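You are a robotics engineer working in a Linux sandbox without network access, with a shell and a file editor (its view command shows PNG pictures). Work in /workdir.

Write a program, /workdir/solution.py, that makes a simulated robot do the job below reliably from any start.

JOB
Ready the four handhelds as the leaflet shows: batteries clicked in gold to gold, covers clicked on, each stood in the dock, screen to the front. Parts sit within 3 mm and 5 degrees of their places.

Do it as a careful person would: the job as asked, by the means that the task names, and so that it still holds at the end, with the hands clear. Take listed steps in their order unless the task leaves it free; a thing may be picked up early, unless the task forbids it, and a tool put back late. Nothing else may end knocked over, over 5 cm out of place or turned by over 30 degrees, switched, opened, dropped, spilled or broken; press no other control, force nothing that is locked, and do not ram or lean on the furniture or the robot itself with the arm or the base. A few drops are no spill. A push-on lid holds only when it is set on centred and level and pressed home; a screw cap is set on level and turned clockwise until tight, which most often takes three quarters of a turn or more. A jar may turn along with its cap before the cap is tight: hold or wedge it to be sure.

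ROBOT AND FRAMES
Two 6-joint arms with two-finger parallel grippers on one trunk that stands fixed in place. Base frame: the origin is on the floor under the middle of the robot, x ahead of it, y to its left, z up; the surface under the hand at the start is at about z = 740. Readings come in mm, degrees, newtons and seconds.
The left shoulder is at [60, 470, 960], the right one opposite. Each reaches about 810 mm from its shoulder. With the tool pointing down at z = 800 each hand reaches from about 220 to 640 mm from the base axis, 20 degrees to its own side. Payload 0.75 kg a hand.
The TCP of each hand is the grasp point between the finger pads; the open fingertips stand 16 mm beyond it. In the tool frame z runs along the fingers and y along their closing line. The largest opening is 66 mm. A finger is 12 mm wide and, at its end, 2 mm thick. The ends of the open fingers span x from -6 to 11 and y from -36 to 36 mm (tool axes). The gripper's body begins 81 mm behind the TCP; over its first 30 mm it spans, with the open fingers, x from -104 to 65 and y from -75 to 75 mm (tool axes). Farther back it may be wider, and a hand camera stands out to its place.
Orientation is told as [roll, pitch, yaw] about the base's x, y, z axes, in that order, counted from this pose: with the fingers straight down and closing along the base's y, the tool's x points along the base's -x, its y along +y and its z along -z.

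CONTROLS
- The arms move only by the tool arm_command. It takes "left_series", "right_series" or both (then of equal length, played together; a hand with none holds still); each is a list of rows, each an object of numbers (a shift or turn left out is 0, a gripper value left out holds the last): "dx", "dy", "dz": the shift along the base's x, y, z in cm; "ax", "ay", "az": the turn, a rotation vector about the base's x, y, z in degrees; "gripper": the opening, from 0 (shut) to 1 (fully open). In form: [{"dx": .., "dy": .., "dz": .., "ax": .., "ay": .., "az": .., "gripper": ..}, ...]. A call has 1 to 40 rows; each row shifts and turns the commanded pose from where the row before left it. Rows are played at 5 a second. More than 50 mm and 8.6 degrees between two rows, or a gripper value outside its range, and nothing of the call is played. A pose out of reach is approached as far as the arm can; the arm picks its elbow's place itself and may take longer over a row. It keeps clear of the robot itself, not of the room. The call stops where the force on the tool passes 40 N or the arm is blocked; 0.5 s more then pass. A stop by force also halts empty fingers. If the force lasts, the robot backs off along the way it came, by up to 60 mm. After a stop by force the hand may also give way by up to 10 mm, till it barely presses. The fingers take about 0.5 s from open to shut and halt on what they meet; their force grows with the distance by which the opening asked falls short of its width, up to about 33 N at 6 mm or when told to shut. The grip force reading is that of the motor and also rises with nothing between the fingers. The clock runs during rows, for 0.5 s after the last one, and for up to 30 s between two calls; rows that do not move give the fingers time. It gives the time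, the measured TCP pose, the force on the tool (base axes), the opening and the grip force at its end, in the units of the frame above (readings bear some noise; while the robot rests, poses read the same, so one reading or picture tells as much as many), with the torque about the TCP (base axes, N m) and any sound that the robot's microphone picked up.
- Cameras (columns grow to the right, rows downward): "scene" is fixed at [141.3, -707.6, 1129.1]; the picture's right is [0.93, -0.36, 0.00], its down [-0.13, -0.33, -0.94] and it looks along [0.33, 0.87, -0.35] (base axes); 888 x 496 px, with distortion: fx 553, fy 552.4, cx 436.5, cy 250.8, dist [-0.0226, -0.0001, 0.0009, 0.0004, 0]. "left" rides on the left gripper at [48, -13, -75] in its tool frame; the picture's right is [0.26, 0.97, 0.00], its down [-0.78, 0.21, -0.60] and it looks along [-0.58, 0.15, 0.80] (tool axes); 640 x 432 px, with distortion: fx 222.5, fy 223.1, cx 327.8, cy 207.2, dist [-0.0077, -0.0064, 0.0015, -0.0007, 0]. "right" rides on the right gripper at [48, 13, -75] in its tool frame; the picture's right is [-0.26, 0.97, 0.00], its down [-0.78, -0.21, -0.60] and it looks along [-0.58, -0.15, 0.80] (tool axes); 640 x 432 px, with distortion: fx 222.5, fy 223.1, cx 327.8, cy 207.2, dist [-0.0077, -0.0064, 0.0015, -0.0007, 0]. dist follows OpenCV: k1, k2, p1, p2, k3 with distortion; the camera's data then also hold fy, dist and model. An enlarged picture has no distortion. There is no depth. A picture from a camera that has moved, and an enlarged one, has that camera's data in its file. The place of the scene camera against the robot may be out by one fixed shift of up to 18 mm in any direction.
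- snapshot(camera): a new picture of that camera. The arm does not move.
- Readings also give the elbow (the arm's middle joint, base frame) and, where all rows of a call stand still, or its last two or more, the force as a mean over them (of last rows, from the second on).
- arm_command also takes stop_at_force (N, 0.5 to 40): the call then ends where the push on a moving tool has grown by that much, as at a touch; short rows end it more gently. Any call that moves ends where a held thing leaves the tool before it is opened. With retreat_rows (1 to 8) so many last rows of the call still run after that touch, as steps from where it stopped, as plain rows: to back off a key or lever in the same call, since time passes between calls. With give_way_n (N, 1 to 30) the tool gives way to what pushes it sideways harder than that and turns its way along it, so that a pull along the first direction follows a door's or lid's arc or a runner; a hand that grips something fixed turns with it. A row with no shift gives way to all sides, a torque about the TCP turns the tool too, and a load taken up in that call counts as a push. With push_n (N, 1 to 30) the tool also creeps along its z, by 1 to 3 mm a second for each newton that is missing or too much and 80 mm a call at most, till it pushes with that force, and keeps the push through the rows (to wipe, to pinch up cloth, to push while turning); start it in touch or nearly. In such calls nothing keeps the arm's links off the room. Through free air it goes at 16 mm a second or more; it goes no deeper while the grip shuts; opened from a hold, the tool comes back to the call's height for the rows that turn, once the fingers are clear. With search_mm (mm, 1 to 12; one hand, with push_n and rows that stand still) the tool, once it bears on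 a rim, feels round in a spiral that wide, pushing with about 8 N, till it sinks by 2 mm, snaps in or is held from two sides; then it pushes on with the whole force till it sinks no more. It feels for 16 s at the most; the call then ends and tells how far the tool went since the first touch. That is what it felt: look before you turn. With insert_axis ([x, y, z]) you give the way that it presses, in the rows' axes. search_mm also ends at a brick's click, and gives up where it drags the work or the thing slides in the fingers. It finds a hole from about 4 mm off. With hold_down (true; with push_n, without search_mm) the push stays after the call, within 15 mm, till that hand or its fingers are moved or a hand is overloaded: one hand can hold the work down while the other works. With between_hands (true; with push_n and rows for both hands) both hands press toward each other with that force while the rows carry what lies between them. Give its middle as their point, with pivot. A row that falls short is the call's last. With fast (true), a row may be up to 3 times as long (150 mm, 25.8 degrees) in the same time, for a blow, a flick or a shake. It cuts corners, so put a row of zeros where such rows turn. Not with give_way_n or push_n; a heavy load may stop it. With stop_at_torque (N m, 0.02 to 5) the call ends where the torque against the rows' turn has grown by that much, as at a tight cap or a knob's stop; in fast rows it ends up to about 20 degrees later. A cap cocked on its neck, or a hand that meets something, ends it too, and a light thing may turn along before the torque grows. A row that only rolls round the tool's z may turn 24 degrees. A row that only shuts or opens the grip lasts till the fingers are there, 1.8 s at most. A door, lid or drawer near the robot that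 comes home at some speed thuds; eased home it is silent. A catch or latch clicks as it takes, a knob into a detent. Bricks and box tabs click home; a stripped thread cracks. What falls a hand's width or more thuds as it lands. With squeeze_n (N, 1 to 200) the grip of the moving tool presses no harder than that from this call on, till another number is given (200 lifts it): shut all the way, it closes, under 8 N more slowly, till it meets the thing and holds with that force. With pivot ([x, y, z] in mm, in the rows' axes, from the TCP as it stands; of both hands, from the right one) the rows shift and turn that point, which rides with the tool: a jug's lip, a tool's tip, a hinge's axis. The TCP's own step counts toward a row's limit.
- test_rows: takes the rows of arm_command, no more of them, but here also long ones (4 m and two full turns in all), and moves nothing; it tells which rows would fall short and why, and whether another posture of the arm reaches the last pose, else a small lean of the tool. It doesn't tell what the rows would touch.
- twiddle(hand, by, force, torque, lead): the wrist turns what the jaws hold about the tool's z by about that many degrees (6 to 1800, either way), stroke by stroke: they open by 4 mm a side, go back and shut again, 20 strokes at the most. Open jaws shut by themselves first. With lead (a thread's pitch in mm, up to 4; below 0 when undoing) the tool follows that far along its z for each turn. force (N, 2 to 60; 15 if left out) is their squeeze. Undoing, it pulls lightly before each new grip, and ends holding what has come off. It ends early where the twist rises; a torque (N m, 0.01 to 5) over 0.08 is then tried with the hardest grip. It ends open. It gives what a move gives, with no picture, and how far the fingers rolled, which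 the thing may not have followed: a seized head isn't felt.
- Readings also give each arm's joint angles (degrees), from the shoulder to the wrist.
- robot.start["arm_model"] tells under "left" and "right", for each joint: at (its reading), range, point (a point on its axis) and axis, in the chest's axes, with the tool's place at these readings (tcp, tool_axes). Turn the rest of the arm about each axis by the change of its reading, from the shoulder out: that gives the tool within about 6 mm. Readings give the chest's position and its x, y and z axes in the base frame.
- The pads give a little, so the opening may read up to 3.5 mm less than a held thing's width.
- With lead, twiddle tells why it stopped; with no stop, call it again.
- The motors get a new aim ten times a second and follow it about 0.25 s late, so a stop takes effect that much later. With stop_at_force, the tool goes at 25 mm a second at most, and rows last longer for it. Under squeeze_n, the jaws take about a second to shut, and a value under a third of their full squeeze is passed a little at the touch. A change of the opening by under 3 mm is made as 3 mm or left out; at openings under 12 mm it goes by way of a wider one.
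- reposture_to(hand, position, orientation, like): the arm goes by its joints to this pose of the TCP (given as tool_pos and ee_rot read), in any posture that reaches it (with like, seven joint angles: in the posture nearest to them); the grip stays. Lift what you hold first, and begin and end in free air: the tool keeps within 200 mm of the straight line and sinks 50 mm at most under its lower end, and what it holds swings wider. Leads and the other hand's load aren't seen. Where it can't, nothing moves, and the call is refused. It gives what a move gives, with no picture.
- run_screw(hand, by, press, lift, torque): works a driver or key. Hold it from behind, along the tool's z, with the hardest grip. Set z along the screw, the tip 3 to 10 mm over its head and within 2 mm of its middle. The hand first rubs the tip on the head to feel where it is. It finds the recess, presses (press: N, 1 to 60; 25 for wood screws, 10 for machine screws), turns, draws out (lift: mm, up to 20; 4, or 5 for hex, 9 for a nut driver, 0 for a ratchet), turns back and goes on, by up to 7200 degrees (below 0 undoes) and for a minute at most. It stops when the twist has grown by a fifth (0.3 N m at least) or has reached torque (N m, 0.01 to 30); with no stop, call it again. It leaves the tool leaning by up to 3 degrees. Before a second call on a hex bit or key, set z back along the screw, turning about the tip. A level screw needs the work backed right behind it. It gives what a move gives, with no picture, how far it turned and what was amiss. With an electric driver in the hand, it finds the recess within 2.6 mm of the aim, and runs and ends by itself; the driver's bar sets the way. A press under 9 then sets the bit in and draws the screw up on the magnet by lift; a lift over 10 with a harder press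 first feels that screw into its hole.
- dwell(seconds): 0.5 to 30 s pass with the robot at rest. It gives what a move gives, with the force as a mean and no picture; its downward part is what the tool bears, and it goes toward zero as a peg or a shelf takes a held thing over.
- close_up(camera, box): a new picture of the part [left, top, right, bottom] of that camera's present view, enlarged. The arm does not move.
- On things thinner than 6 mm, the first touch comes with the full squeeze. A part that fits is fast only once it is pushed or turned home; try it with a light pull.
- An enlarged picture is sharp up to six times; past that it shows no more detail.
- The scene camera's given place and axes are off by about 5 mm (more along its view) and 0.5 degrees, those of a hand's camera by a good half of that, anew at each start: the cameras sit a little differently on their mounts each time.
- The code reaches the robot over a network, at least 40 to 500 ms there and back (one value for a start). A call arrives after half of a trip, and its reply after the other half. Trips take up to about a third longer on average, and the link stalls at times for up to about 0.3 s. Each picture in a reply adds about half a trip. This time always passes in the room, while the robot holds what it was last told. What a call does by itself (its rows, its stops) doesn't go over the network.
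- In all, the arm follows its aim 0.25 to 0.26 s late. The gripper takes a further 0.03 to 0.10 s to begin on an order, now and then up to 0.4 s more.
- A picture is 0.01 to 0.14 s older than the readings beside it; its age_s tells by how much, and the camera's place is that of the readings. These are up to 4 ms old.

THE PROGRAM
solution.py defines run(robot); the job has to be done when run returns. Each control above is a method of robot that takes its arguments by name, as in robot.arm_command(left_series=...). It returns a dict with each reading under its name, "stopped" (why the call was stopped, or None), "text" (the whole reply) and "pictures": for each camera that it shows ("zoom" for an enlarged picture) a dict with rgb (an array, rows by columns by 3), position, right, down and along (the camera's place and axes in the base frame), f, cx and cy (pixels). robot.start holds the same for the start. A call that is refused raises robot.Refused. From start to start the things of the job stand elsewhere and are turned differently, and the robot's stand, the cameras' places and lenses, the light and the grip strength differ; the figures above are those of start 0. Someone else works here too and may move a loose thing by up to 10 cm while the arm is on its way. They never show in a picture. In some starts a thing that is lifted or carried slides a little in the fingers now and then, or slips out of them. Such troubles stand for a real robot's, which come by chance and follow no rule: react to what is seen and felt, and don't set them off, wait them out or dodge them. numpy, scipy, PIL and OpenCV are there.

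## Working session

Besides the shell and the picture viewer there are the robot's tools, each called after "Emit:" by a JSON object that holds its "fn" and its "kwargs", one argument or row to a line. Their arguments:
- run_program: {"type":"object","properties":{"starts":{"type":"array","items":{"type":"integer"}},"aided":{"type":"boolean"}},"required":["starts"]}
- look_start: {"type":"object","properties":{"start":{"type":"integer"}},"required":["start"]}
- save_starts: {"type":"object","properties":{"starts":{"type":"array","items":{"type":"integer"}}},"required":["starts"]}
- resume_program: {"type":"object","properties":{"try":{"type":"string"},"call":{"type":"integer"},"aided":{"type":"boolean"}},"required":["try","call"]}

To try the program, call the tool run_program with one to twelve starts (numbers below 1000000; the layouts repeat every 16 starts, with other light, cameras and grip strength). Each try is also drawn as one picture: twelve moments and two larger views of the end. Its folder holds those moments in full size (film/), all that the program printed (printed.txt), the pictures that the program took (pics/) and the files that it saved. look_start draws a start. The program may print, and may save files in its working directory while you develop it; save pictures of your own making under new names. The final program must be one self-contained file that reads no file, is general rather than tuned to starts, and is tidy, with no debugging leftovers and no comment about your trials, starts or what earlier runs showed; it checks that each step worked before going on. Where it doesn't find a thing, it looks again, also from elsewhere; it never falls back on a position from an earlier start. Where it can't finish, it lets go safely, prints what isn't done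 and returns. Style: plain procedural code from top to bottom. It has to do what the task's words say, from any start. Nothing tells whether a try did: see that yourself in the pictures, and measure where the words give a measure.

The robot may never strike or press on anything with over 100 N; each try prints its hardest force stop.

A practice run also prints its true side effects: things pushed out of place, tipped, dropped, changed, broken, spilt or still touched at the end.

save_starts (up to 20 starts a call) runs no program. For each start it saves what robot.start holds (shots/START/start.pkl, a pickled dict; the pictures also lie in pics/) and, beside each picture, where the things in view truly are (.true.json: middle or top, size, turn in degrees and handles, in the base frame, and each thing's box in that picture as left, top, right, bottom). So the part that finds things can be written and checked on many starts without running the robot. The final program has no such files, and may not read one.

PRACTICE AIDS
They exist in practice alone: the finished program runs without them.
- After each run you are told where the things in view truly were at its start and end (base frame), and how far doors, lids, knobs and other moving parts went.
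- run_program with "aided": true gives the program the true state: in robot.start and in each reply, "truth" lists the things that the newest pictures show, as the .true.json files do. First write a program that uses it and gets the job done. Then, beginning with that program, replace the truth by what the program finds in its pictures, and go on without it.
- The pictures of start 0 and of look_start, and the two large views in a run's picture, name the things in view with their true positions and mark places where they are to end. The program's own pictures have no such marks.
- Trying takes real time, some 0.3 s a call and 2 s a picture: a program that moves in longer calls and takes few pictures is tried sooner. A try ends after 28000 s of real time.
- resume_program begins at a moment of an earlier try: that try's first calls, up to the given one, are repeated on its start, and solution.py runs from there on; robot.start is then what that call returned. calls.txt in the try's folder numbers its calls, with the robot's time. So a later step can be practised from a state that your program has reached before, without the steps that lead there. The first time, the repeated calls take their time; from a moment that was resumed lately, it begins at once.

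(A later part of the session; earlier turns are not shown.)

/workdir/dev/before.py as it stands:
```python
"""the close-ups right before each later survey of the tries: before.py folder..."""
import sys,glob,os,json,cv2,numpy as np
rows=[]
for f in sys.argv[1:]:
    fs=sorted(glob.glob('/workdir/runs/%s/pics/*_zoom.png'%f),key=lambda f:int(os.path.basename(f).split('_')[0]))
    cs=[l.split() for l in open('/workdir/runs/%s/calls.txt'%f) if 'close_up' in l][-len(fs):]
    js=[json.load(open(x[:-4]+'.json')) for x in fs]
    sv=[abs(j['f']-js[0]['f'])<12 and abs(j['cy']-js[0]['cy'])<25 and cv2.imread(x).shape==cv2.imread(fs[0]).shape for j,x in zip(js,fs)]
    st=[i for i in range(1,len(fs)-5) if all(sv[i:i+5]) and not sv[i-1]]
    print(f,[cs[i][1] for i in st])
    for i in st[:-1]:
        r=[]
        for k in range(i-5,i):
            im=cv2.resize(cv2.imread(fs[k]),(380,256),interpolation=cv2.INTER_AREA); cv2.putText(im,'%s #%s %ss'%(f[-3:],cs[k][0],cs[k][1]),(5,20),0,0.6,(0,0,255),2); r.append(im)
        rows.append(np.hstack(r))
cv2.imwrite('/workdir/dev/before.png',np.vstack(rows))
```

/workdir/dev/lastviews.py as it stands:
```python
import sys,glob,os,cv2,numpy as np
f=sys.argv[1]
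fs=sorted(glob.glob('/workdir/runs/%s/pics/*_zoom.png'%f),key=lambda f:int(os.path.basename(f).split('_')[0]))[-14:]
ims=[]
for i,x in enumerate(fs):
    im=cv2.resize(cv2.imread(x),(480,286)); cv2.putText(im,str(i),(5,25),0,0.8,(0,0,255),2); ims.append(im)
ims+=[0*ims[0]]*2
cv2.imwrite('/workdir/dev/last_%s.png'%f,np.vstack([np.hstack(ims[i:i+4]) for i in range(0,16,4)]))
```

View /workdir/dev/ends_067.png

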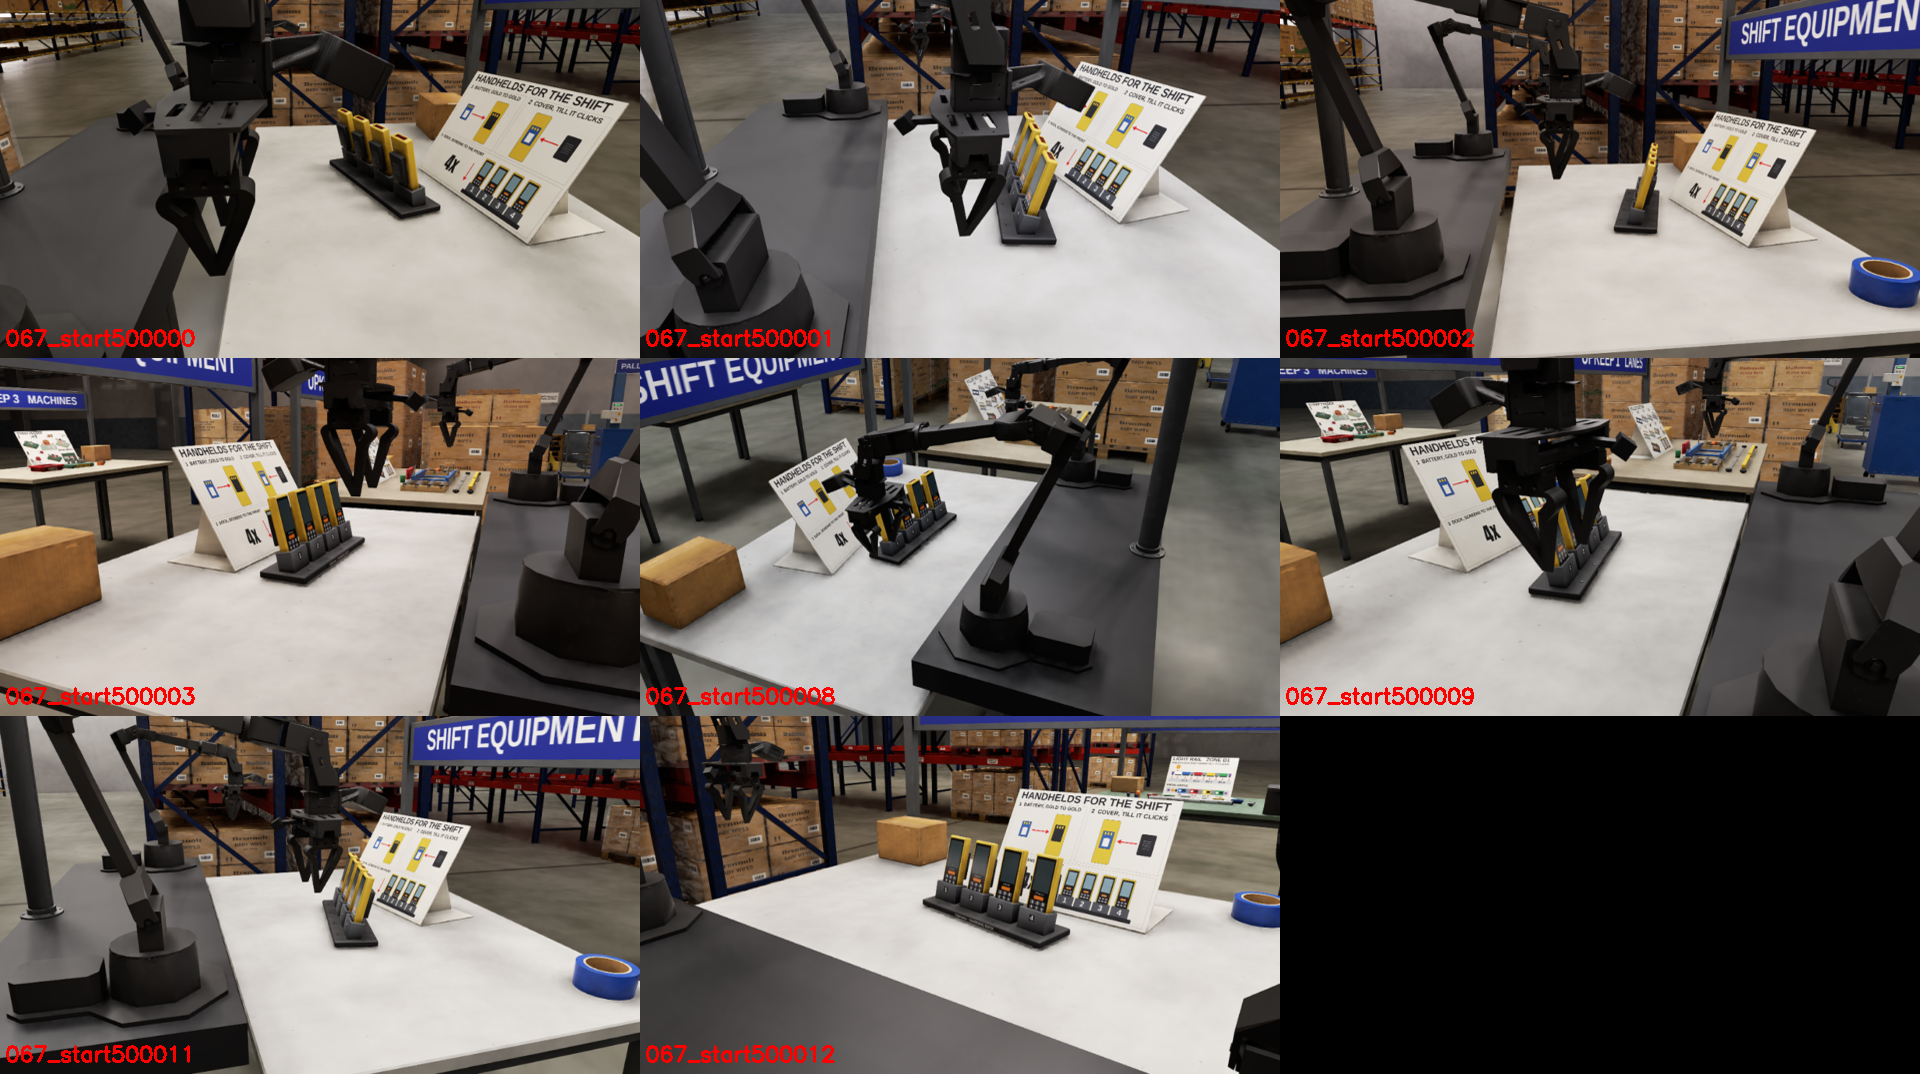

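View /workdir/dev/before.png

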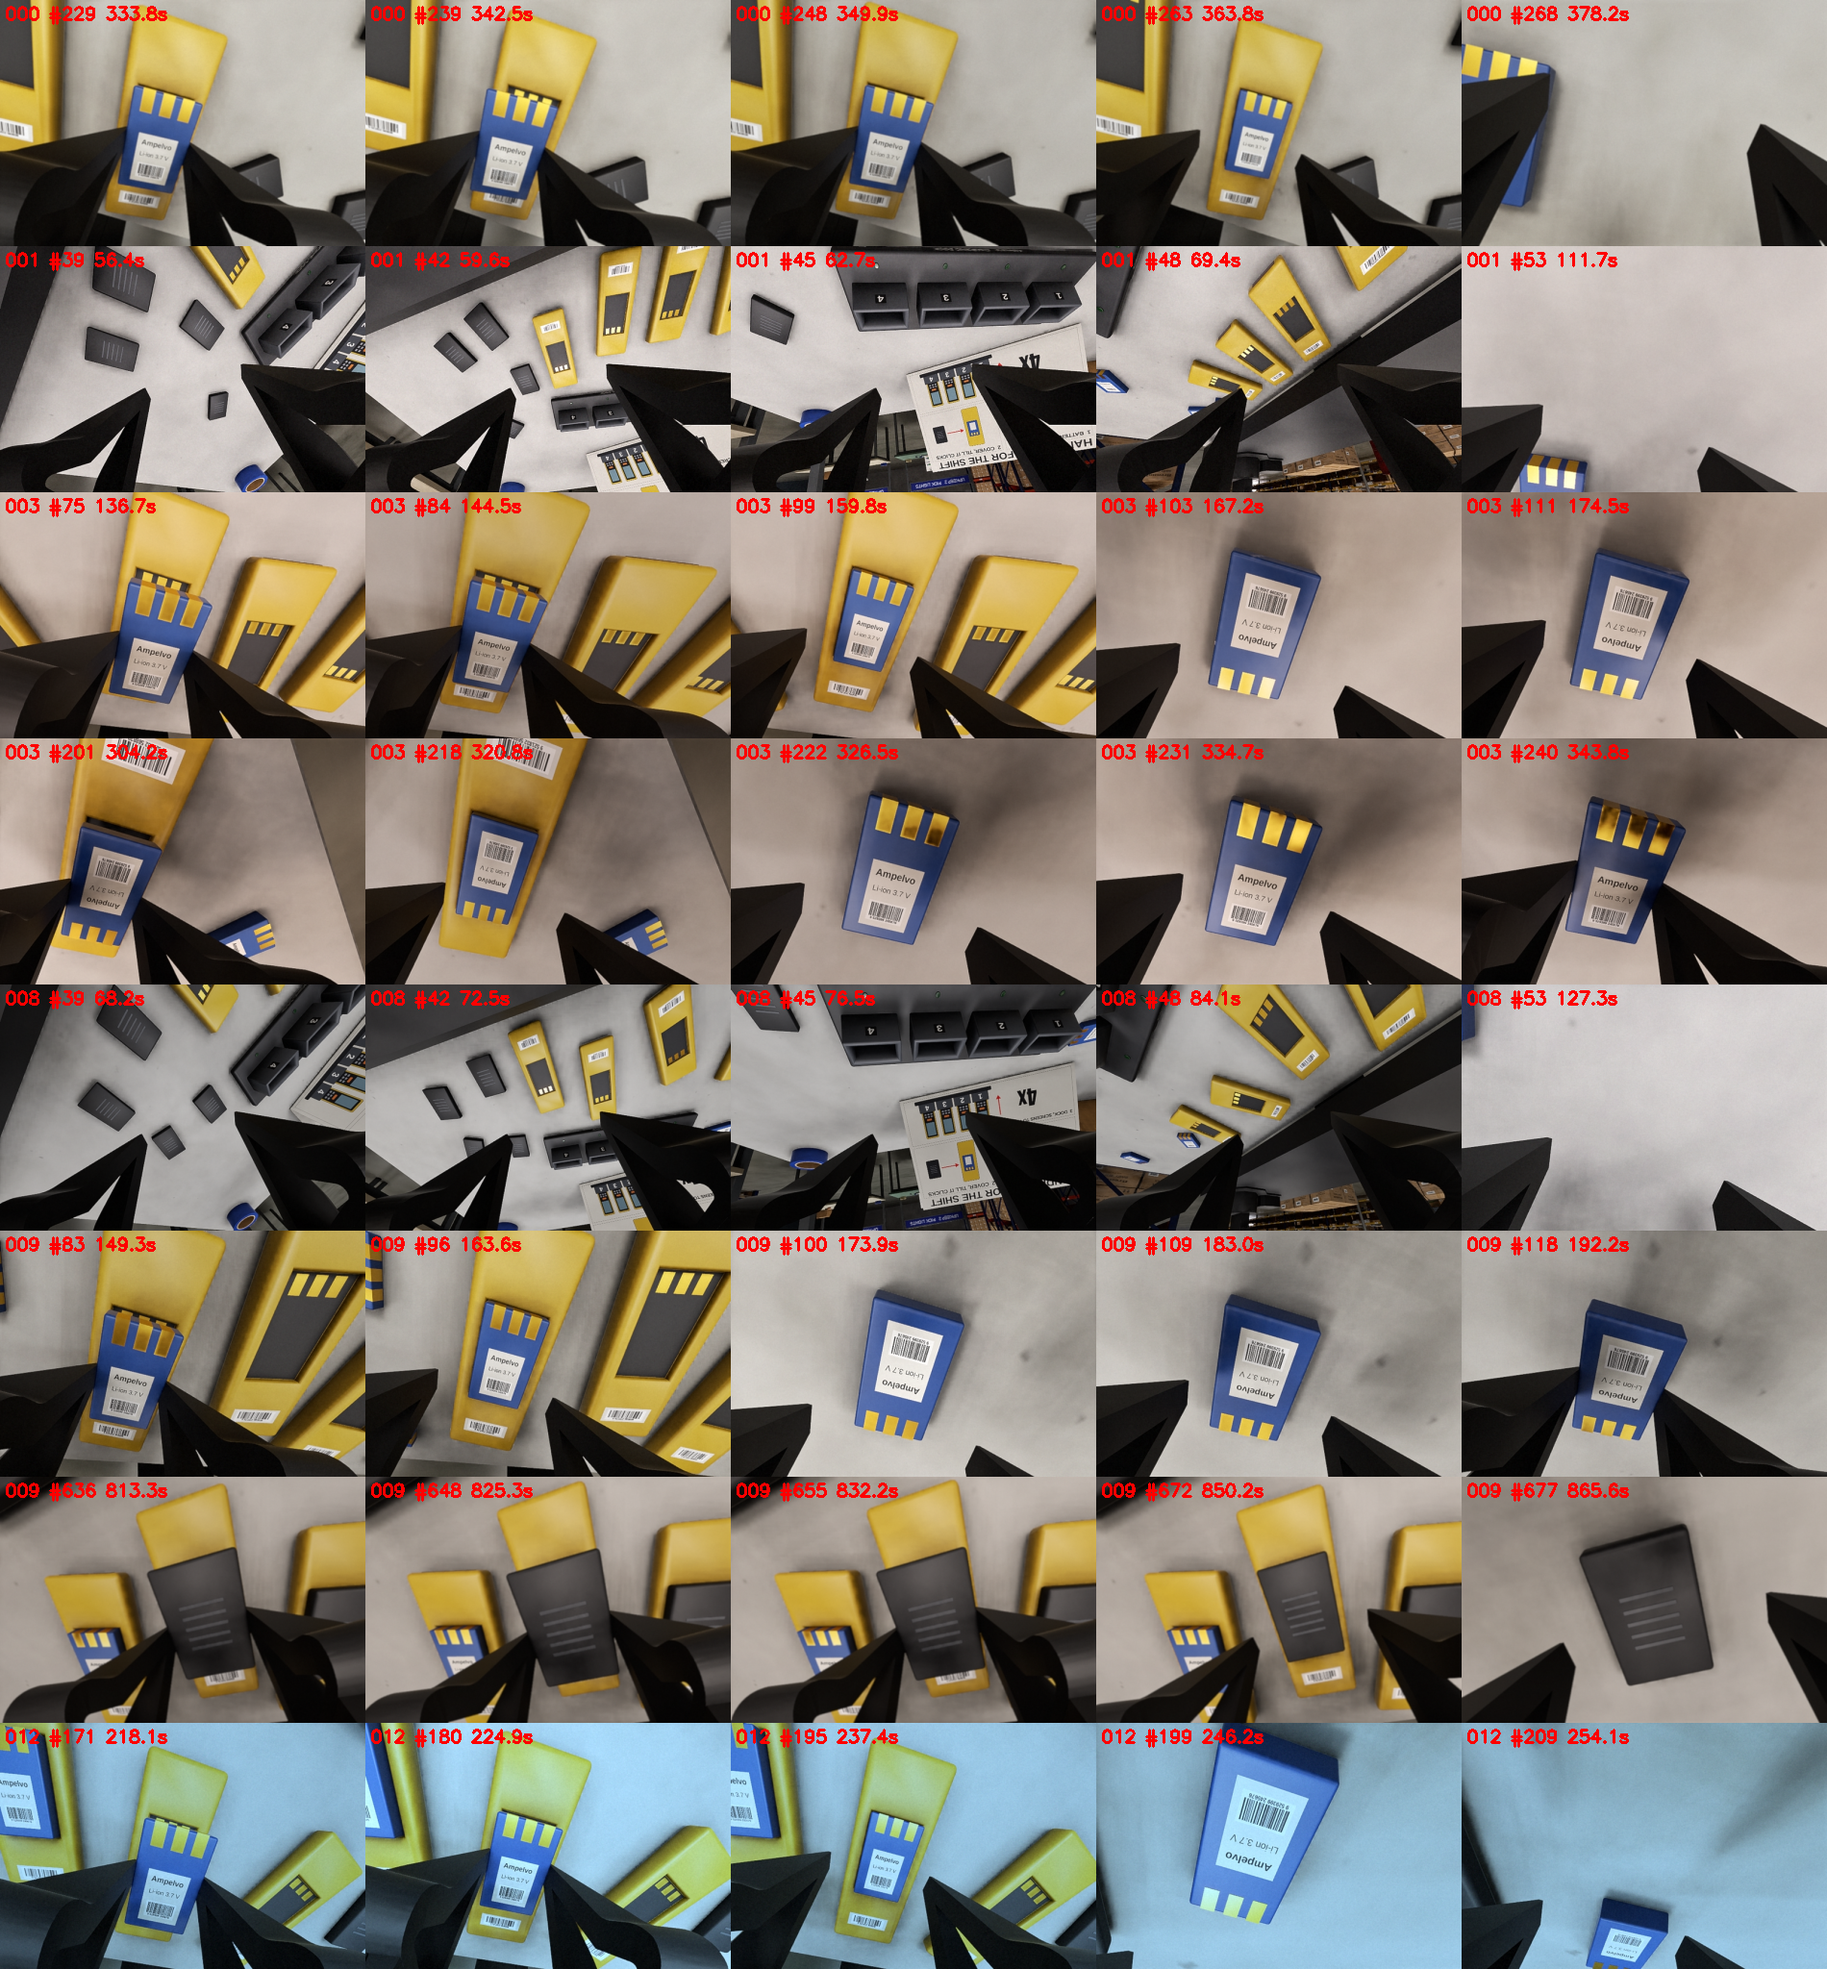

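View /workdir/dev/dockviews.png

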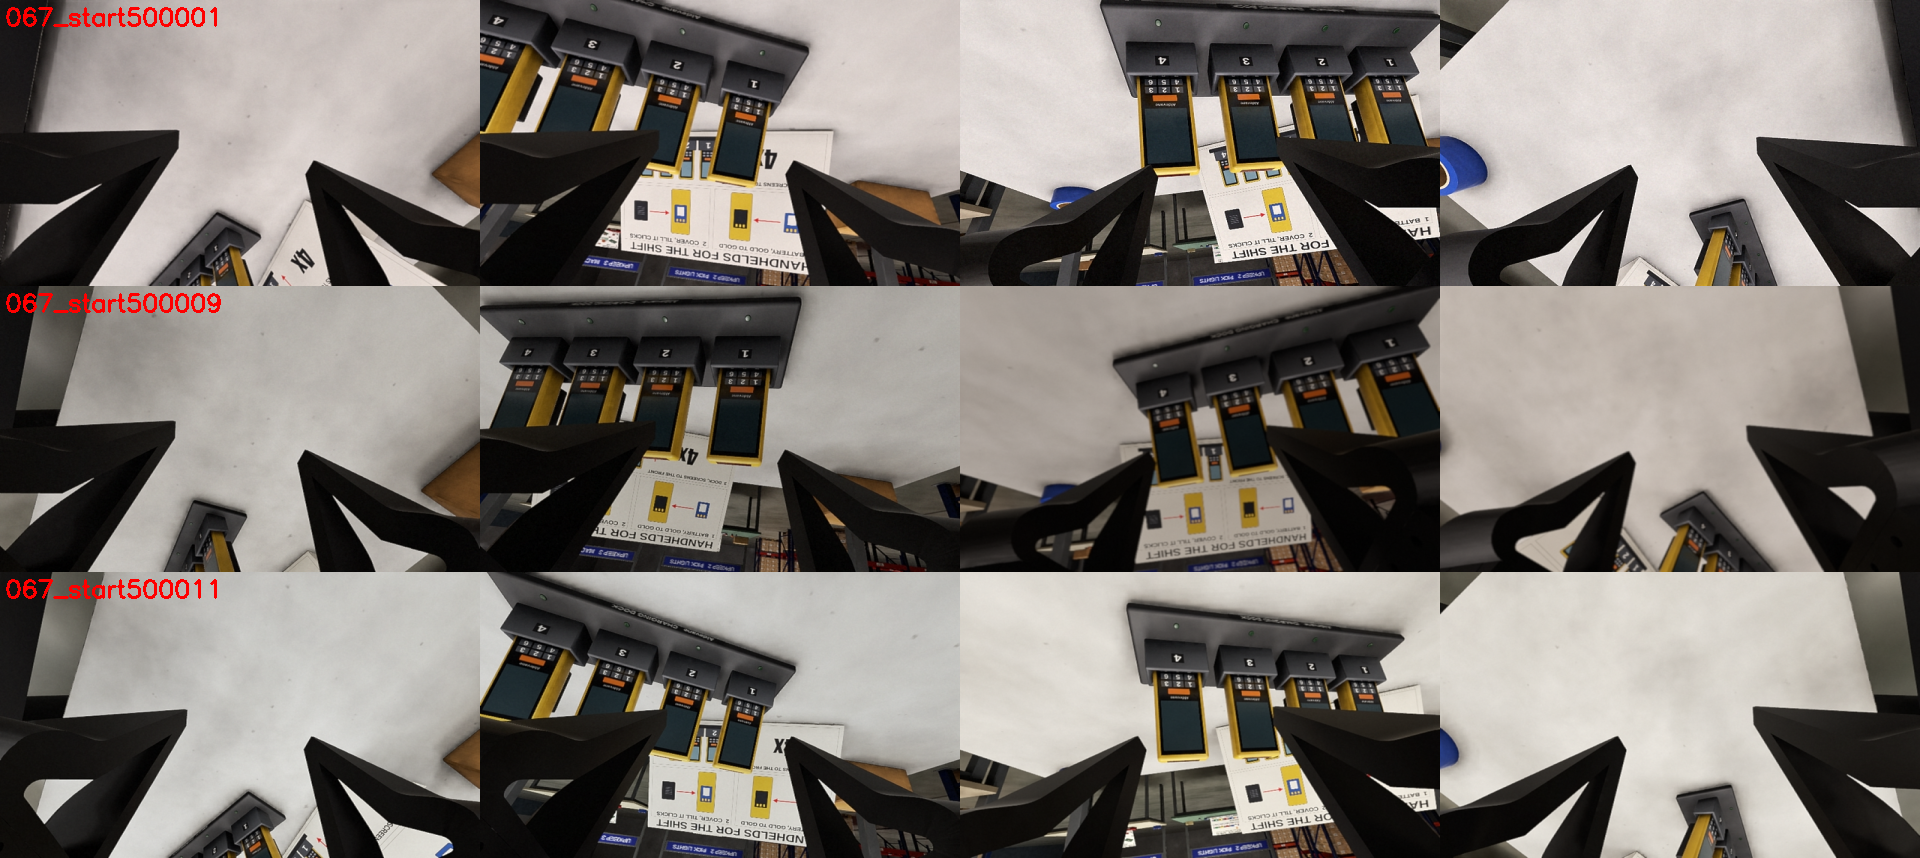

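Emit:
{"fn": "run_program", "kwargs": {
  "starts": [731204,731205,731206,731207,731210,731213,731214,731215],
  "aided": false
}}

```text
start 731204: the program ran to its end; ended at 1292 s after 1049 calls; force stops 0; side effects: none; picture: runs/068_start731204/film.png
truly, at the start (base frame, mm): charging dock middle [507.0, 63.0, 771.0], turned -77.0 degrees; handheld middle [291.0, 213.0, 750.0], turned -91.0 degrees; handheld middle [277.0, 121.0, 750.0], turned -83.0 degrees; handheld middle [291.0, 37.0, 750.0], turned -88.0 degrees; handheld middle [281.0, -106.0, 750.0], turned -86.0 degrees; battery middle [285.0, 326.0, 747.0], turned -128.0 degrees; battery cover middle [273.0, -211.0, 746.0], turned -87.0 degrees; battery middle [463.0, 433.0, 747.0], turned -112.0 degrees; battery cover middle [397.0, -365.0, 746.0], turned -116.0 degrees; battery middle [512.0, 310.0, 747.0], turned 67.0 degrees; battery cover middle [414.0, -188.0, 746.0], turned -113.0 degrees; battery middle [244.0, 508.0, 747.0], turned 144.0 degrees; battery cover middle [389.0, -285.0, 746.0], turned -90.0 degrees
truly, at the end (base frame, mm): charging dock middle [507.0, 63.0, 771.0], turned -77.0 degrees; handheld middle [531.0, 23.0, 838.0], turned 103.0 degrees; handheld middle [492.0, 194.0, 838.0], turned 103.0 degrees; handheld middle [551.0, -63.0, 838.0], turned 103.0 degrees; handheld middle [512.0, 109.0, 838.0], turned 103.0 degrees; battery middle [564.0, -60.0, 841.0], turned 103.0 degrees; battery middle [505.0, 197.0, 841.0], turned 103.0 degrees; battery middle [544.0, 26.0, 841.0], turned 103.0 degrees; battery cover middle [548.0, 27.0, 840.0], turned -77.0 degrees; battery middle [524.0, 112.0, 841.0], turned 103.0 degrees; battery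 cover middle [509.0, 198.0, 840.0], turned -77.0 degrees

start 731205: the program ran to its end; ended at 1662 s after 1198 calls; force stops 0; side effects: none; picture: runs/068_start731205/film.png
truly, at the start (base frame, mm): charging dock middle [560.0, 0.0, 771.0], turned -86.0 degrees; handheld middle [359.0, 168.0, 750.0], turned -88.0 degrees; handheld middle [304.0, 86.0, 750.0], turned -86.0 degrees; handheld middle [313.0, -15.0, 750.0], turned -106.0 degrees; handheld middle [320.0, -112.0, 750.0], turned -94.0 degrees; battery middle [407.0, 264.0, 747.0], turned -5.0 degrees; battery cover middle [278.0, -249.0, 746.0], turned -70.0 degrees; battery middle [544.0, 346.0, 747.0], turned -151.0 degrees; battery cover middle [335.0, -364.0, 746.0], turned -99.0 degrees; battery middle [289.0, 343.0, 747.0], turned 77.0 degrees; battery cover middle [432.0, -207.0, 746.0], turned -164.0 degrees; battery middle [391.0, 497.0, 747.0], turned -179.0 degrees; battery cover middle [434.0, -355.0, 746.0], turned -75.0 degrees; leaflet middle [764.0, 29.0, 873.0], turned -86.0 degrees
truly, at the end (base frame, mm): charging dock middle [560.0, 0.0, 771.0], turned -86.0 degrees; handheld middle [586.0, -131.0, 838.0], turned 94.0 degrees; handheld middle [579.0, -44.0, 838.0], turned 94.0 degrees; handheld middle [572.0, 45.0, 838.0], turned 94.0 degrees; handheld middle [565.0, 133.0, 838.0], turned 94.0 degrees; battery middle [599.0, -130.0, 841.0], turned 94.0 degrees; battery cover middle [582.0, 134.0, 840.0], turned 95.0 degrees; battery middle [578.0, 134.0, 841.0], turned 94.0 degrees; battery cover middle [603.0, -130.0, 840.0], turned -86.0 degrees; battery middle [585.0, 46.0, 841.0], turned 94.0 degrees; battery cover middle [596.0,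 -42.0, 840.0], turned -86.0 degrees; battery middle [592.0, -42.0, 841.0], turned 94.0 degrees; battery cover middle [589.0, 47.0, 840.0], turned -86.0 degrees
Looking the table over again: the left hand was stopped: stopped in row 11 (left hand): the held thing left the tool; the commanded pose is now the measured one.
Looking the table over again: the battery is not where it was.

start 731206: the program ran to its end; ended at 1187 s after 962 calls; force stops 0; side effects: none; picture: runs/068_start731206/film.png
truly, at the start (base frame, mm): charging dock middle [544.0, 43.0, 771.0], turned -103.0 degrees; handheld middle [329.0, 202.0, 750.0], turned -112.0 degrees; handheld middle [305.0, 56.0, 750.0], turned -89.0 degrees; handheld middle [348.0, -35.0, 750.0], turned -91.0 degrees; handheld middle [346.0, -112.0, 750.0], turned -91.0 degrees; battery middle [256.0, 326.0, 747.0], turned 13.0 degrees; battery cover middle [283.0, -225.0, 746.0], turned 94.0 degrees; battery middle [421.0, 497.0, 747.0], turned -75.0 degrees; battery cover middle [312.0, -324.0, 746.0], turned -75.0 degrees; battery middle [633.0, 302.0, 747.0], turned 84.0 degrees; battery cover middle [377.0, -218.0, 746.0], turned -94.0 degrees; battery middle [369.0, 329.0, 747.0], turned -180.0 degrees; battery cover middle [478.0, -209.0, 746.0], turned -56.0 degrees
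truly, at the end (base frame, mm): charging dock middle [544.0, 43.0, 771.0], turned -103.0 degrees; handheld middle [549.0, -3.0, 838.0], turned 77.0 degrees; handheld middle [529.0, -89.0, 838.0], turned 77.0 degrees; handheld middle [569.0, 83.0, 838.0], turned 77.0 degrees; handheld middle [589.0, 169.0, 838.0], turned 77.0 degrees; battery middle [582.0, 80.0, 841.0], turned 77.0 degrees; battery cover middle [546.0, -93.0, 840.0], turned 77.0 degrees; battery middle [562.0, -6.0, 841.0], turned 77.0 degrees; battery cover middle [566.0, -7.0, 840.0], turned 77.0 degrees; battery middle [602.0, 165.0, 841.0], turned 77.0 degrees; battery cover middle [606.0, 165.0, 840.0], turned -103.0 degrees; battery middle [542.0, -92.0, 841.0], turned 77.0 degrees; battery cover middle [586.0, 79.0, 840.0], turned -103.0 degrees

start 731207: the program ran to its end; ended at 1341 s after 1009 calls; force stops 0; side effects: none; picture: runs/068_start731207/film.png
truly, at the start (base frame, mm): charging dock middle [536.0, 6.0, 771.0], turned -103.0 degrees; handheld middle [299.0, 143.0, 750.0], turned -85.0 degrees; handheld middle [325.0, 11.0, 750.0], turned -95.0 degrees; handheld middle [317.0, -70.0, 750.0], turned -90.0 degrees; handheld middle [328.0, -156.0, 750.0], turned -96.0 degrees; battery middle [526.0, 388.0, 747.0], turned -149.0 degrees; battery cover middle [300.0, -296.0, 746.0], turned -99.0 degrees; battery middle [299.0, 361.0, 747.0], turned 27.0 degrees; battery cover middle [316.0, -422.0, 746.0], turned -63.0 degrees; battery middle [438.0, 264.0, 747.0], turned 129.0 degrees; battery cover middle [560.0, -255.0, 746.0], turned -96.0 degrees; battery middle [322.0, 213.0, 747.0], turned 83.0 degrees; battery cover middle [555.0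, -391.0, 746.0], turned -91.0 degrees
truly, at the end (base frame, mm): charging dock middle [536.0, 6.0, 771.0], turned -103.0 degrees; handheld middle [521.0, -127.0, 838.0], turned 77.0 degrees; handheld middle [560.0, 46.0, 838.0], turned 77.0 degrees; handheld middle [440.0, 57.0, 763.0], turned 163.0 degrees; handheld middle [580.0, 131.0, 838.0], turned 77.0 degrees; battery cover middle [597.0, 127.0, 840.0], turned -103.0 degrees; battery middle [593.0, 128.0, 841.0], turned 77.0 degrees; battery cover middle [537.0, -131.0, 840.0], turned -103.0 degrees; battery middle [573.0, 43.0, 841.0], turned 77.0 degrees; battery cover middle [577.0, 42.0, 840.0], turned 77.0 degrees; battery middle [442.0, 63.0, 751.0], turned 163.0 degrees; battery cover middle [442.0, 63.0, 746.0], turned -17.0 degrees
Looking the table over again: the battery is not where it was.
Looking the table over again: the right hand was stopped: stopped in row 28 (right hand): the held thing left the tool; the commanded pose is now the measured one.

start 731210: the program ran to its end; ended at 1507 s after 1072 calls; force stops 0; side effects: none; picture: runs/068_start731210/film.png
truly, at the start (base frame, mm): charging dock middle [517.0, -97.0, 771.0], turned -84.0 degrees; handheld middle [308.0, 69.0, 750.0], turned -88.0 degrees; handheld middle [350.0, -38.0, 750.0], turned -81.0 degrees; handheld middle [351.0, -133.0, 750.0], turned -88.0 degrees; handheld middle [298.0, -214.0, 750.0], turned -85.0 degrees; battery middle [384.0, 371.0, 747.0], turned 3.0 degrees; battery cover middle [289.0, -296.0, 746.0], turned -102.0 degrees; battery middle [617.0, 251.0, 747.0], turned -15.0 degrees; battery cover middle [322.0, -388.0, 746.0], turned -107.0 degrees; battery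 middle [433.0, 176.0, 747.0], turned -137.0 degrees; battery cover middle [570.0, -354.0, 746.0], turned -79.0 degrees; battery middle [271.0, 200.0, 747.0], turned 156.0 degrees; battery cover middle [471.0, -484.0, 746.0], turned -105.0 degrees; leaflet middle [756.0, -180.0, 873.0], turned -94.0 degrees
truly, at the end (base frame, mm): charging dock middle [517.0, -97.0, 771.0], turned -84.0 degrees; handheld middle [545.0, -227.0, 838.0], turned 96.0 degrees; handheld middle [518.0, 36.0, 838.0], turned 96.0 degrees; handheld middle [536.0, -140.0, 838.0], turned 96.0 degrees; handheld middle [527.0, -52.0, 838.0], turned 96.0 degrees; battery middle [541.0, -51.0, 841.0], turned 96.0 degrees; battery cover middle [545.0, -51.0, 840.0], turned 96.0 degrees; battery middle [549.0, -138.0, 841.0], turned 96.0 degrees; battery cover middle [536.0, 38.0, 840.0], turned -84.0 degrees; battery middle [558.0, -226.0, 841.0], turned 96.0 degrees; battery cover middle [562.0, -225.0, 840.0], turned 96.0 degrees; battery middle [532.0, 38.0, 841.0], turned 96.0 degrees; battery cover middle [553.0, -138.0, 840.0], turned -84.0 degrees

start 731213: the program ran to its end; ended at 1433 s after 1015 calls; force stops 0; side effects: none; picture: runs/068_start731213/film.png
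truly, at the start (base frame, mm): charging dock middle [593.0, -52.0, 771.0], turned -94.0 degrees; handheld middle [377.0, 164.0, 750.0], turned -93.0 degrees; handheld middle [392.0, 33.0, 750.0], turned 91.0 degrees; handheld middle [396.0, -72.0, 750.0], turned -89.0 degrees; handheld middle [375.0, -183.0, 750.0], turned -73.0 degrees; battery middle [406.0, 411.0, 747.0], turned -113.0 degrees; battery cover middle [329.0, -302.0, 746.0], turned -15.0 degrees; battery middle [323.0, 402.0, 747.0], turned -155.0 degrees; battery cover middle [382.0, -438.0, 746.0], turned -83.0 degrees; battery middle [386.0, 246.0, 747.0], turned 170.0 degrees; battery cover middle [524.0, -287.0, 746.0], turned -85.0 degrees; battery middle [618.0, 336.0, 747.0], turned -3.0 degrees; battery cover middle [595.0, -394.0, 746.0], turned -112.0 degrees
truly, at the end (base frame, mm): charging dock middle [593.0, -52.0, 771.0], turned -94.0 degrees; handheld middle [599.0, -185.0, 838.0], turned 86.0 degrees; handheld middle [605.0, -97.0, 838.0], turned 86.0 degrees; handheld middle [618.0, 79.0, 838.0], turned 86.0 degrees; handheld middle [612.0, -9.0, 838.0], turned 86.0 degrees; battery middle [612.0, -186.0, 841.0], turned 86.0 degrees; battery cover middle [629.0, -10.0, 840.0], turned 86.0 degrees; battery middle [625.0, -10.0, 841.0], turned 86.0 degrees; battery cover middle [616.0, -186.0, 840.0], turned -94.0 degrees; battery middle [631.0, 78.0, 841.0], turned 86.0 degrees; battery cover middle [635.0, 78.0, 840.0], turned -94.0 degrees; battery cover middle [623.0, -98.0, 840.0], turned -94.0 degrees

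start 731214: the program ran to its end; ended at 1252 s after 997 calls; force stops 0; side effects: none; picture: runs/068_start731214/film.png
truly, at the start (base frame, mm): charging dock middle [485.0, 69.0, 771.0], turned -91.0 degrees; handheld middle [321.0, 301.0, 750.0], turned -121.0 degrees; handheld middle [302.0, 140.0, 750.0], turned -104.0 degrees; handheld middle [335.0, 12.0, 750.0], turned -95.0 degrees; handheld middle [321.0, -67.0, 750.0], turned -90.0 degrees; battery middle [364.0, 463.0, 747.0], turned -118.0 degrees; battery cover middle [250.0, -160.0, 746.0], turned 49.0 degrees; battery middle [280.0, 476.0, 747.0], turned 24.0 degrees; battery cover middle [395.0, -367.0, 746.0], turned -90.0 degrees; battery middle [591.0, 326.0, 747.0], turned 162.0 degrees; battery cover middle [474.0, -249.0, 746.0], turned -80.0 degrees; battery middle [483.0, 387.0, 747.0], turned 16.0 degrees; battery cover middle [372.0, -279.0, 746.0], turned -93.0 degrees; leaflet middle [699.0, 21.0, 873.0], turned -97.0 degrees
truly, at the end (base frame, mm): charging dock middle [485.0, 69.0, 771.0], turned -91.0 degrees; handheld middle [498.0, -64.0, 838.0], turned 89.0 degrees; handheld middle [499.0, 24.0, 838.0], turned 89.0 degrees; handheld middle [500.0, 113.0, 838.0], turned 89.0 degrees; handheld middle [502.0, 201.0, 838.0], turned 89.0 degrees; battery middle [511.0, -64.0, 841.0], turned 89.0 degrees; battery cover middle [517.0, 24.0, 840.0], turned 89.0 degrees; battery middle [515.0, 201.0, 841.0], turned 89.0 degrees; battery cover middle [518.0, 113.0, 840.0], turned -91.0 degrees; battery middle [514.0, 113.0, 841.0], turned 89.0 degrees; battery cover middle [519.0, 201.0, 840.0], turned -91.0 degrees; battery middle [512.0, 24.0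, 841.0], turned 89.0 degrees; battery cover middle [515.0, -64.0, 840.0], turned -91.0 degrees

start 731215: the program ran to its end; ended at 1525 s after 979 calls; force stops 0; side effects: none; picture: runs/068_start731215/film.png
truly, at the start (base frame, mm): charging dock middle [490.0, -78.0, 771.0], turned -86.0 degrees; handheld middle [331.0, 121.0, 750.0], turned -98.0 degrees; handheld middle [311.0, 27.0, 750.0], turned -92.0 degrees; handheld middle [299.0, -62.0, 750.0], turned -82.0 degrees; handheld middle [262.0, -178.0, 750.0], turned -87.0 degrees; battery middle [475.0, 175.0, 747.0], turned -43.0 degrees; battery cover middle [261.0, -278.0, 746.0], turned -99.0 degrees; battery middle [303.0, 390.0, 747.0], turned 138.0 degrees; battery cover middle [231.0, -397.0, 746.0], turned 130.0 degrees; battery middle [299.0, 277.0, 747.0], turned 14.0 degrees; battery cover middle [358.0, -311.0, 746.0], turned 118.0 degrees; battery middle [622.0, 292.0, 747.0], turned -178.0 degrees; battery cover middle [478.0, -402.0, 746.0], turned -79.0 degrees; leaflet middle [709.0, -68.0, 873.0], turned -88.0 degrees
truly, at the end (base frame, mm): charging dock middle [490.0, -78.0, 771.0], turned -86.0 degrees; handheld middle [508.0, -121.0, 838.0], turned 94.0 degrees; handheld middle [515.0, -208.0, 838.0], turned 94.0 degrees; handheld middle [495.0, 55.0, 838.0], turned 94.0 degrees; handheld middle [502.0, -33.0, 838.0], turned 94.0 degrees; battery middle [528.0, -208.0, 841.0], turned 94.0 degrees; battery middle [508.0, 56.0, 841.0], turned 94.0 degrees; battery middle [521.0, -120.0, 841.0], turned 94.0 degrees; battery cover middle [512.0, 56.0, 840.0], turned 94.0 degrees; battery middle [515.0, -32.0, 841.0], turned 94.0 degrees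; battery cover middle [532.0, -207.0, 840.0], turned -86.0 degrees
Looking the table over again: the battery is not where it was.
```

```bash
cd /workdir && python3 dev/lastviews.py 068_start731207; python3 dev/before.py 068_start731207; tail -3 runs/068_start731207/calls.txt; cat src/2_vision.py | sed -n 157,256p
```

```text
068_start731207 ['122.8', '948.4', '1274.8']
1007 1334.1 s dwell
1008 1334.3 s close_up
1009 1341.3 s arm_command
def spread_of(x, y, z, roll, pitch, yaw):
    """How far a guess may be off, in mm and degrees along the thing's own axes."""
    return np.array([x, y, z, roll * DEG, pitch * DEG, yaw * DEG])


def locate(views, thing, guess, spread, scope=1.0):
    """Fits the thing to the views near the guess, but not onto another of its kind; the scope widens the search."""
    from_below = all(apply(inv(guess), view["camera"][:3, 3])[2] < 0 for view in views)
    model, own = model_of(thing, from_below)
    others = [box for other in THINGS if other is not thing and distance(other["pose"], guess) > 8
              for box in boxes_of(other)]
    at = rough_fit(views, model, guess, others + [(guess @ place, size) for place, size in own], spread * scope)
    for reaches in ((7, 4), (3, 3)):
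        fit = fine_fit(views, model, at, others + [(at @ place, size) for place, size in own], guess, spread, reaches)
        at = fit["pose"]
    if any(distance(at, place) < 7 for place in other_places(thing)):
        fit.update(count=0, share=0.0)
    faint = thing["kind"] == "dock" or thing["kind"] in PARTS and (thing["on"] or from_below)
    fit["good"] = fit["count"] >= 14 and fit["share"] > (0.9 if fit["count"] < 24 else 0.5 if faint else 0.65)
    fit["merit"] = fit["count"] * fit["share"] ** 2
    return fit


def search(view, thing, spread, turn=frame()):
    guess = (flat(thing, thing["pose"]) if thing["kind"] == "dock" else thing["pose"]) @ turn
    return max((locate([view], thing, guess, spread, scope) for scope in (1, 0.5, 1.6)), key=lambda fit: fit["merit"])


def start_sketch(view):
    """Sorts the view's pixels by colour, and starts a sketch of what is known with the bare table."""
    yellow, _, light = np.moveaxis(view["image"], 2, 0)
    table = view["free"] & (light >= np.percentile(light[view["free"]], 70))
    yellow, light = yellow - np.median(yellow[table]), light - np.median(light[table])
    colours = np.select([yellow > 0.27, yellow < 0.11 * light - 0.14, light < -0.45], [YELLOW, BLUE, DARK], LIGHT)
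    pixels = np.dstack(np.indices(light.shape)[::-1])
    rays = np.dstack([(pixels - view["centre"]) / view["f"], np.ones(light.shape)]) @ view["camera"][:3, :3].T
    depth = view["free"] * (view["camera"][2, 3] - TABLE) / np.maximum(-rays[..., 2], 0.01)
    view.update(colours=np.uint8(colours), rays=np.float32(rays), depth=np.float32(depth),
                sketch=np.full(light.shape, LIGHT, np.uint8))


def sketch(view, thing):
    """Adds the thing's colours and depth to the view's sketch."""
    for at, size, colour in coloured_boxes(thing["kind"], thing["parts"], thing["pose"]):
        corners = project(view, apply(inv(view["camera"]), box_points(at, size, 1000)))
        (left, top), (right, bottom) = np.maximum([corners.min(0), corners.max(0) + 2], 0).astype(int)
        area = np.s_[top:bottom, left:right]
        depth = entry(view["camera"][:3, 3], view["rays"][area], at, size)
        view["sketch"][area][depth < view["depth"][area]] = colour
        view["depth"][area] = np.minimum(depth, view["depth"][area])


def sketch_floor(view):
    """Adds the dark areas that run out of the picture: they lie beyond the table, or show better in another view."""
    dark = np.uint8(view["free"] & (view["colours"] == DARK) & (view["sketch"] != DARK))
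    labels = cv2.connectedComponents(cv2.morphologyEx(dark, cv2.MORPH_OPEN, np.ones((5, 5), np.uint8)))[1]
    border = np.r_[labels[3], labels[-4], labels[:, 3], labels[:, -4]]
    view["sketch"][np.isin(labels, border[border > 0])] = DARK


def gains(views, skin, poses):
    """For a thing at each of the poses: how much more the sketches would get right, and how much they would change."""
    points, outs, colours = skin
    result = np.zeros((2, len(poses)))
    for view in views:
        local = inv(view["camera"]) @ poses
        seen = points @ local[:, :3, :3].swapaxes(1, 2) + local[:, None, :3, 3]
        facing = np.linalg.inv(local)[:, :3, 3] @ outs.T - (points * outs).sum(1)
        pixels, depth = project(view, seen), np.maximum(seen[..., 2], 5)
        shown, known = lookup(view["colours"], pixels), lookup(view["sketch"], pixels)
        area = np.maximum(facing, 0) / depth ** 3 * (depth < lookup(view["depth"], pixels)) * (known != colours)
        result += [(area * (shown == colours) - area * (shown == known)).sum(1), area.sum(1)]
    return result


def candidates(view, kind, height, colours):
    """Where the view, but not its sketch, shows a level patch of these colours and the kind's size at this height."""
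    cell = 6 if kind == "dock" else 4
    x, y = np.meshgrid(np.arange(120, 800, cell), np.arange(-760, 760, cell))
    local = apply(inv(view["camera"]), np.dstack([x, y, np.full(x.shape, height)]))
    near = np.linalg.norm(local, axis=2) < 2.3 * (view["camera"][2, 3] - height)
    fresh = view["free"] & np.isin(view["colours"], colours) & (view["colours"] != view["sketch"])
    value = np.float32(lookup(fresh, project(view, local)) & near)
    half = SIZE[kind][:2] / 2
    radius = int(np.hypot(*half) / cell) + 4
    u, v = np.mgrid[-radius:radius + 1, -radius:radius + 1][::-1] * cell
    yaws, scores = np.arange(0, 180, 5 if kind == "dock" else 10), []
    for cos, sin in zip(np.cos(yaws * DEG), np.sin(yaws * DEG)):
        beyond = np.maximum(np.abs(u * cos + v * sin) - half[0], np.abs(v * cos - u * sin) - half[1])
        inside, ring = beyond < 0, (beyond > cell) & (beyond < 3.5 * cell)
        kernel = (inside / inside.sum() - ring / ring.sum()).astype(np.float32)
        scores.append(cv2.filter2D(value, -1, kernel, borderType=cv2.BORDER_CONSTANT))
    score, best, result = np.max(scores, 0), np.argmax(scores, 0), []
    while score.max() > 0.25 and len(result) < (1 if kind == "dock" else 8):
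        k = np.unravel_index(score.argmax(), score.shape)
        result.append(frame(x[k], y[k], height - SIZE[kind][2] / 3, yaw=yaws[best[k]]))
        score[np.hypot(x - x[k], y - y[k]) < 40] = 0
    return result
```

View /workdir/dev/last_068_start731207.png

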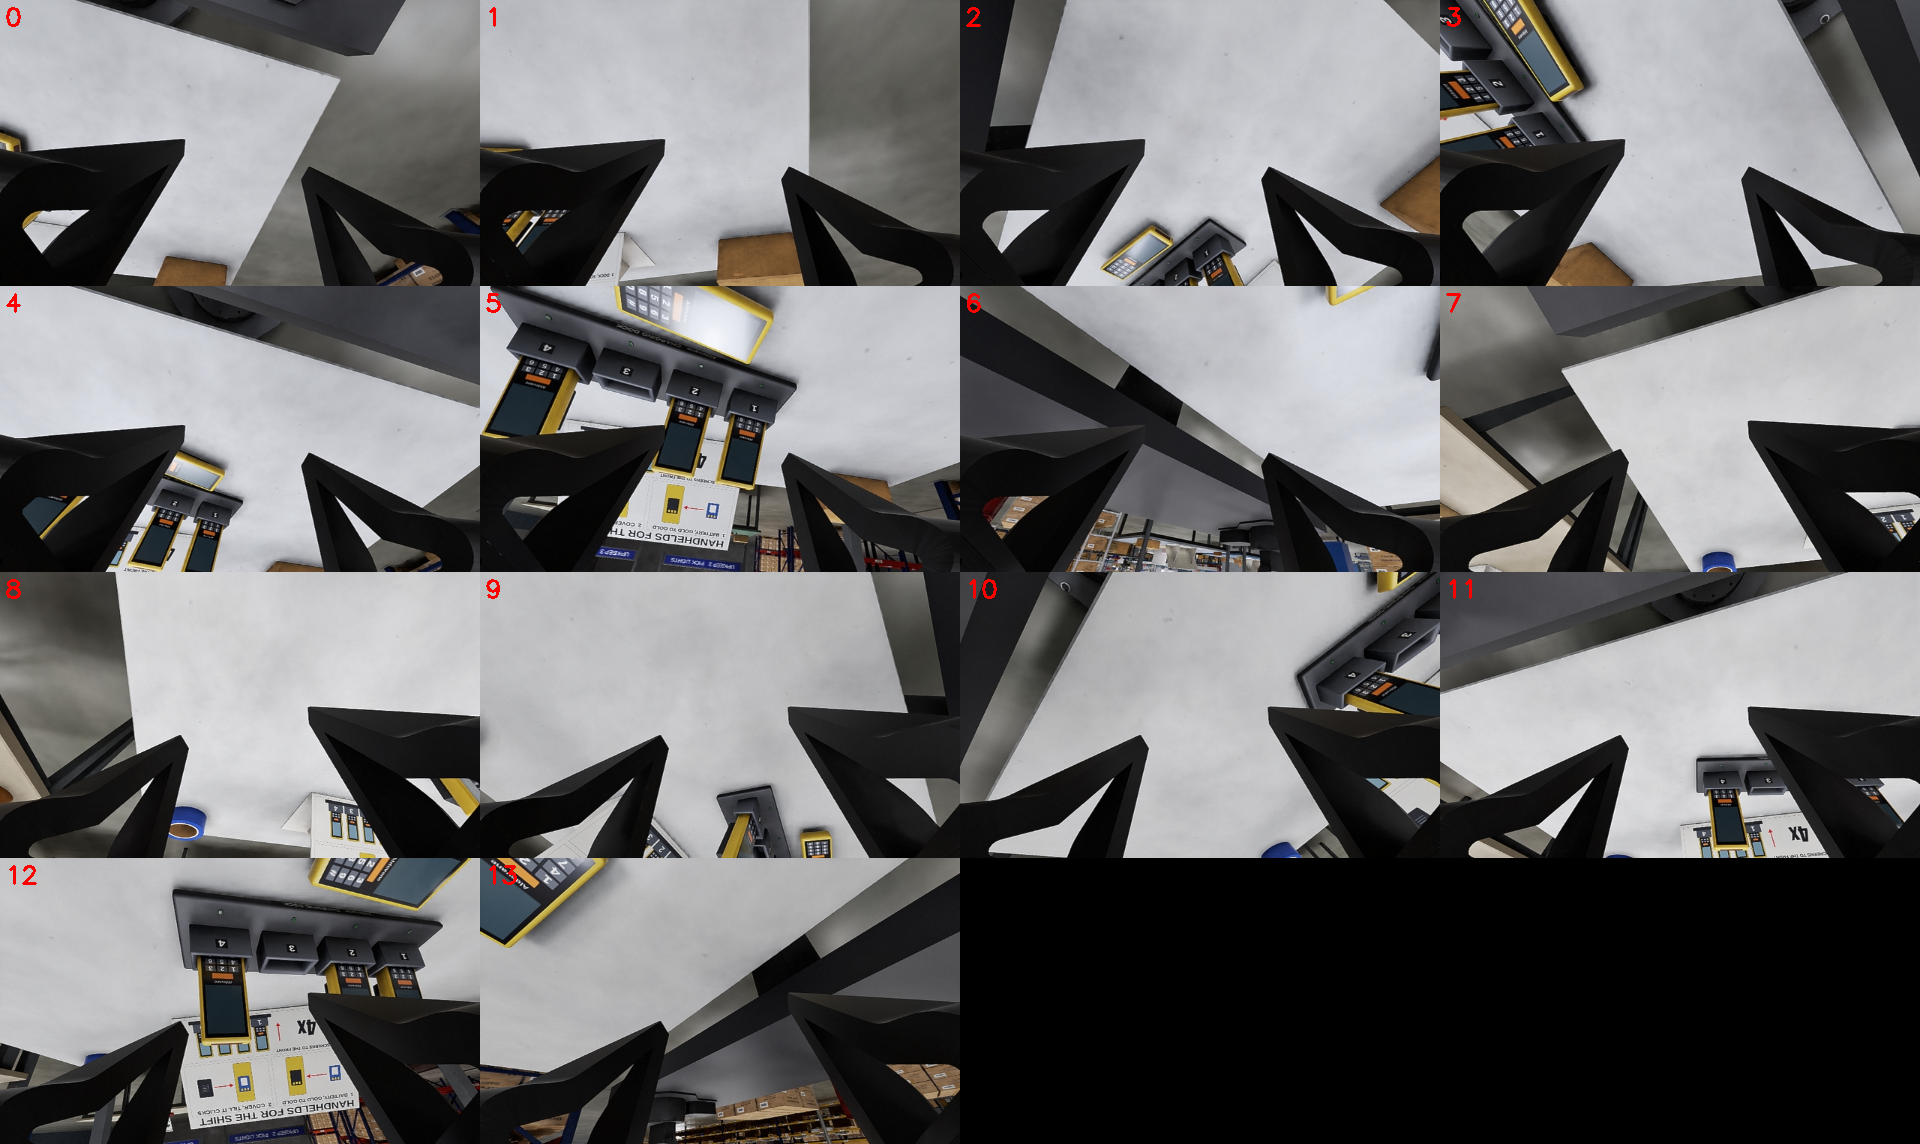

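Emit:
{"fn": "save_starts", "kwargs": {
  "starts": [731207]
}}

```text
shots/731207: start.pkl, pics/000_scene.true.json, pics/000_right.true.json, pics/000_left.true.json
```

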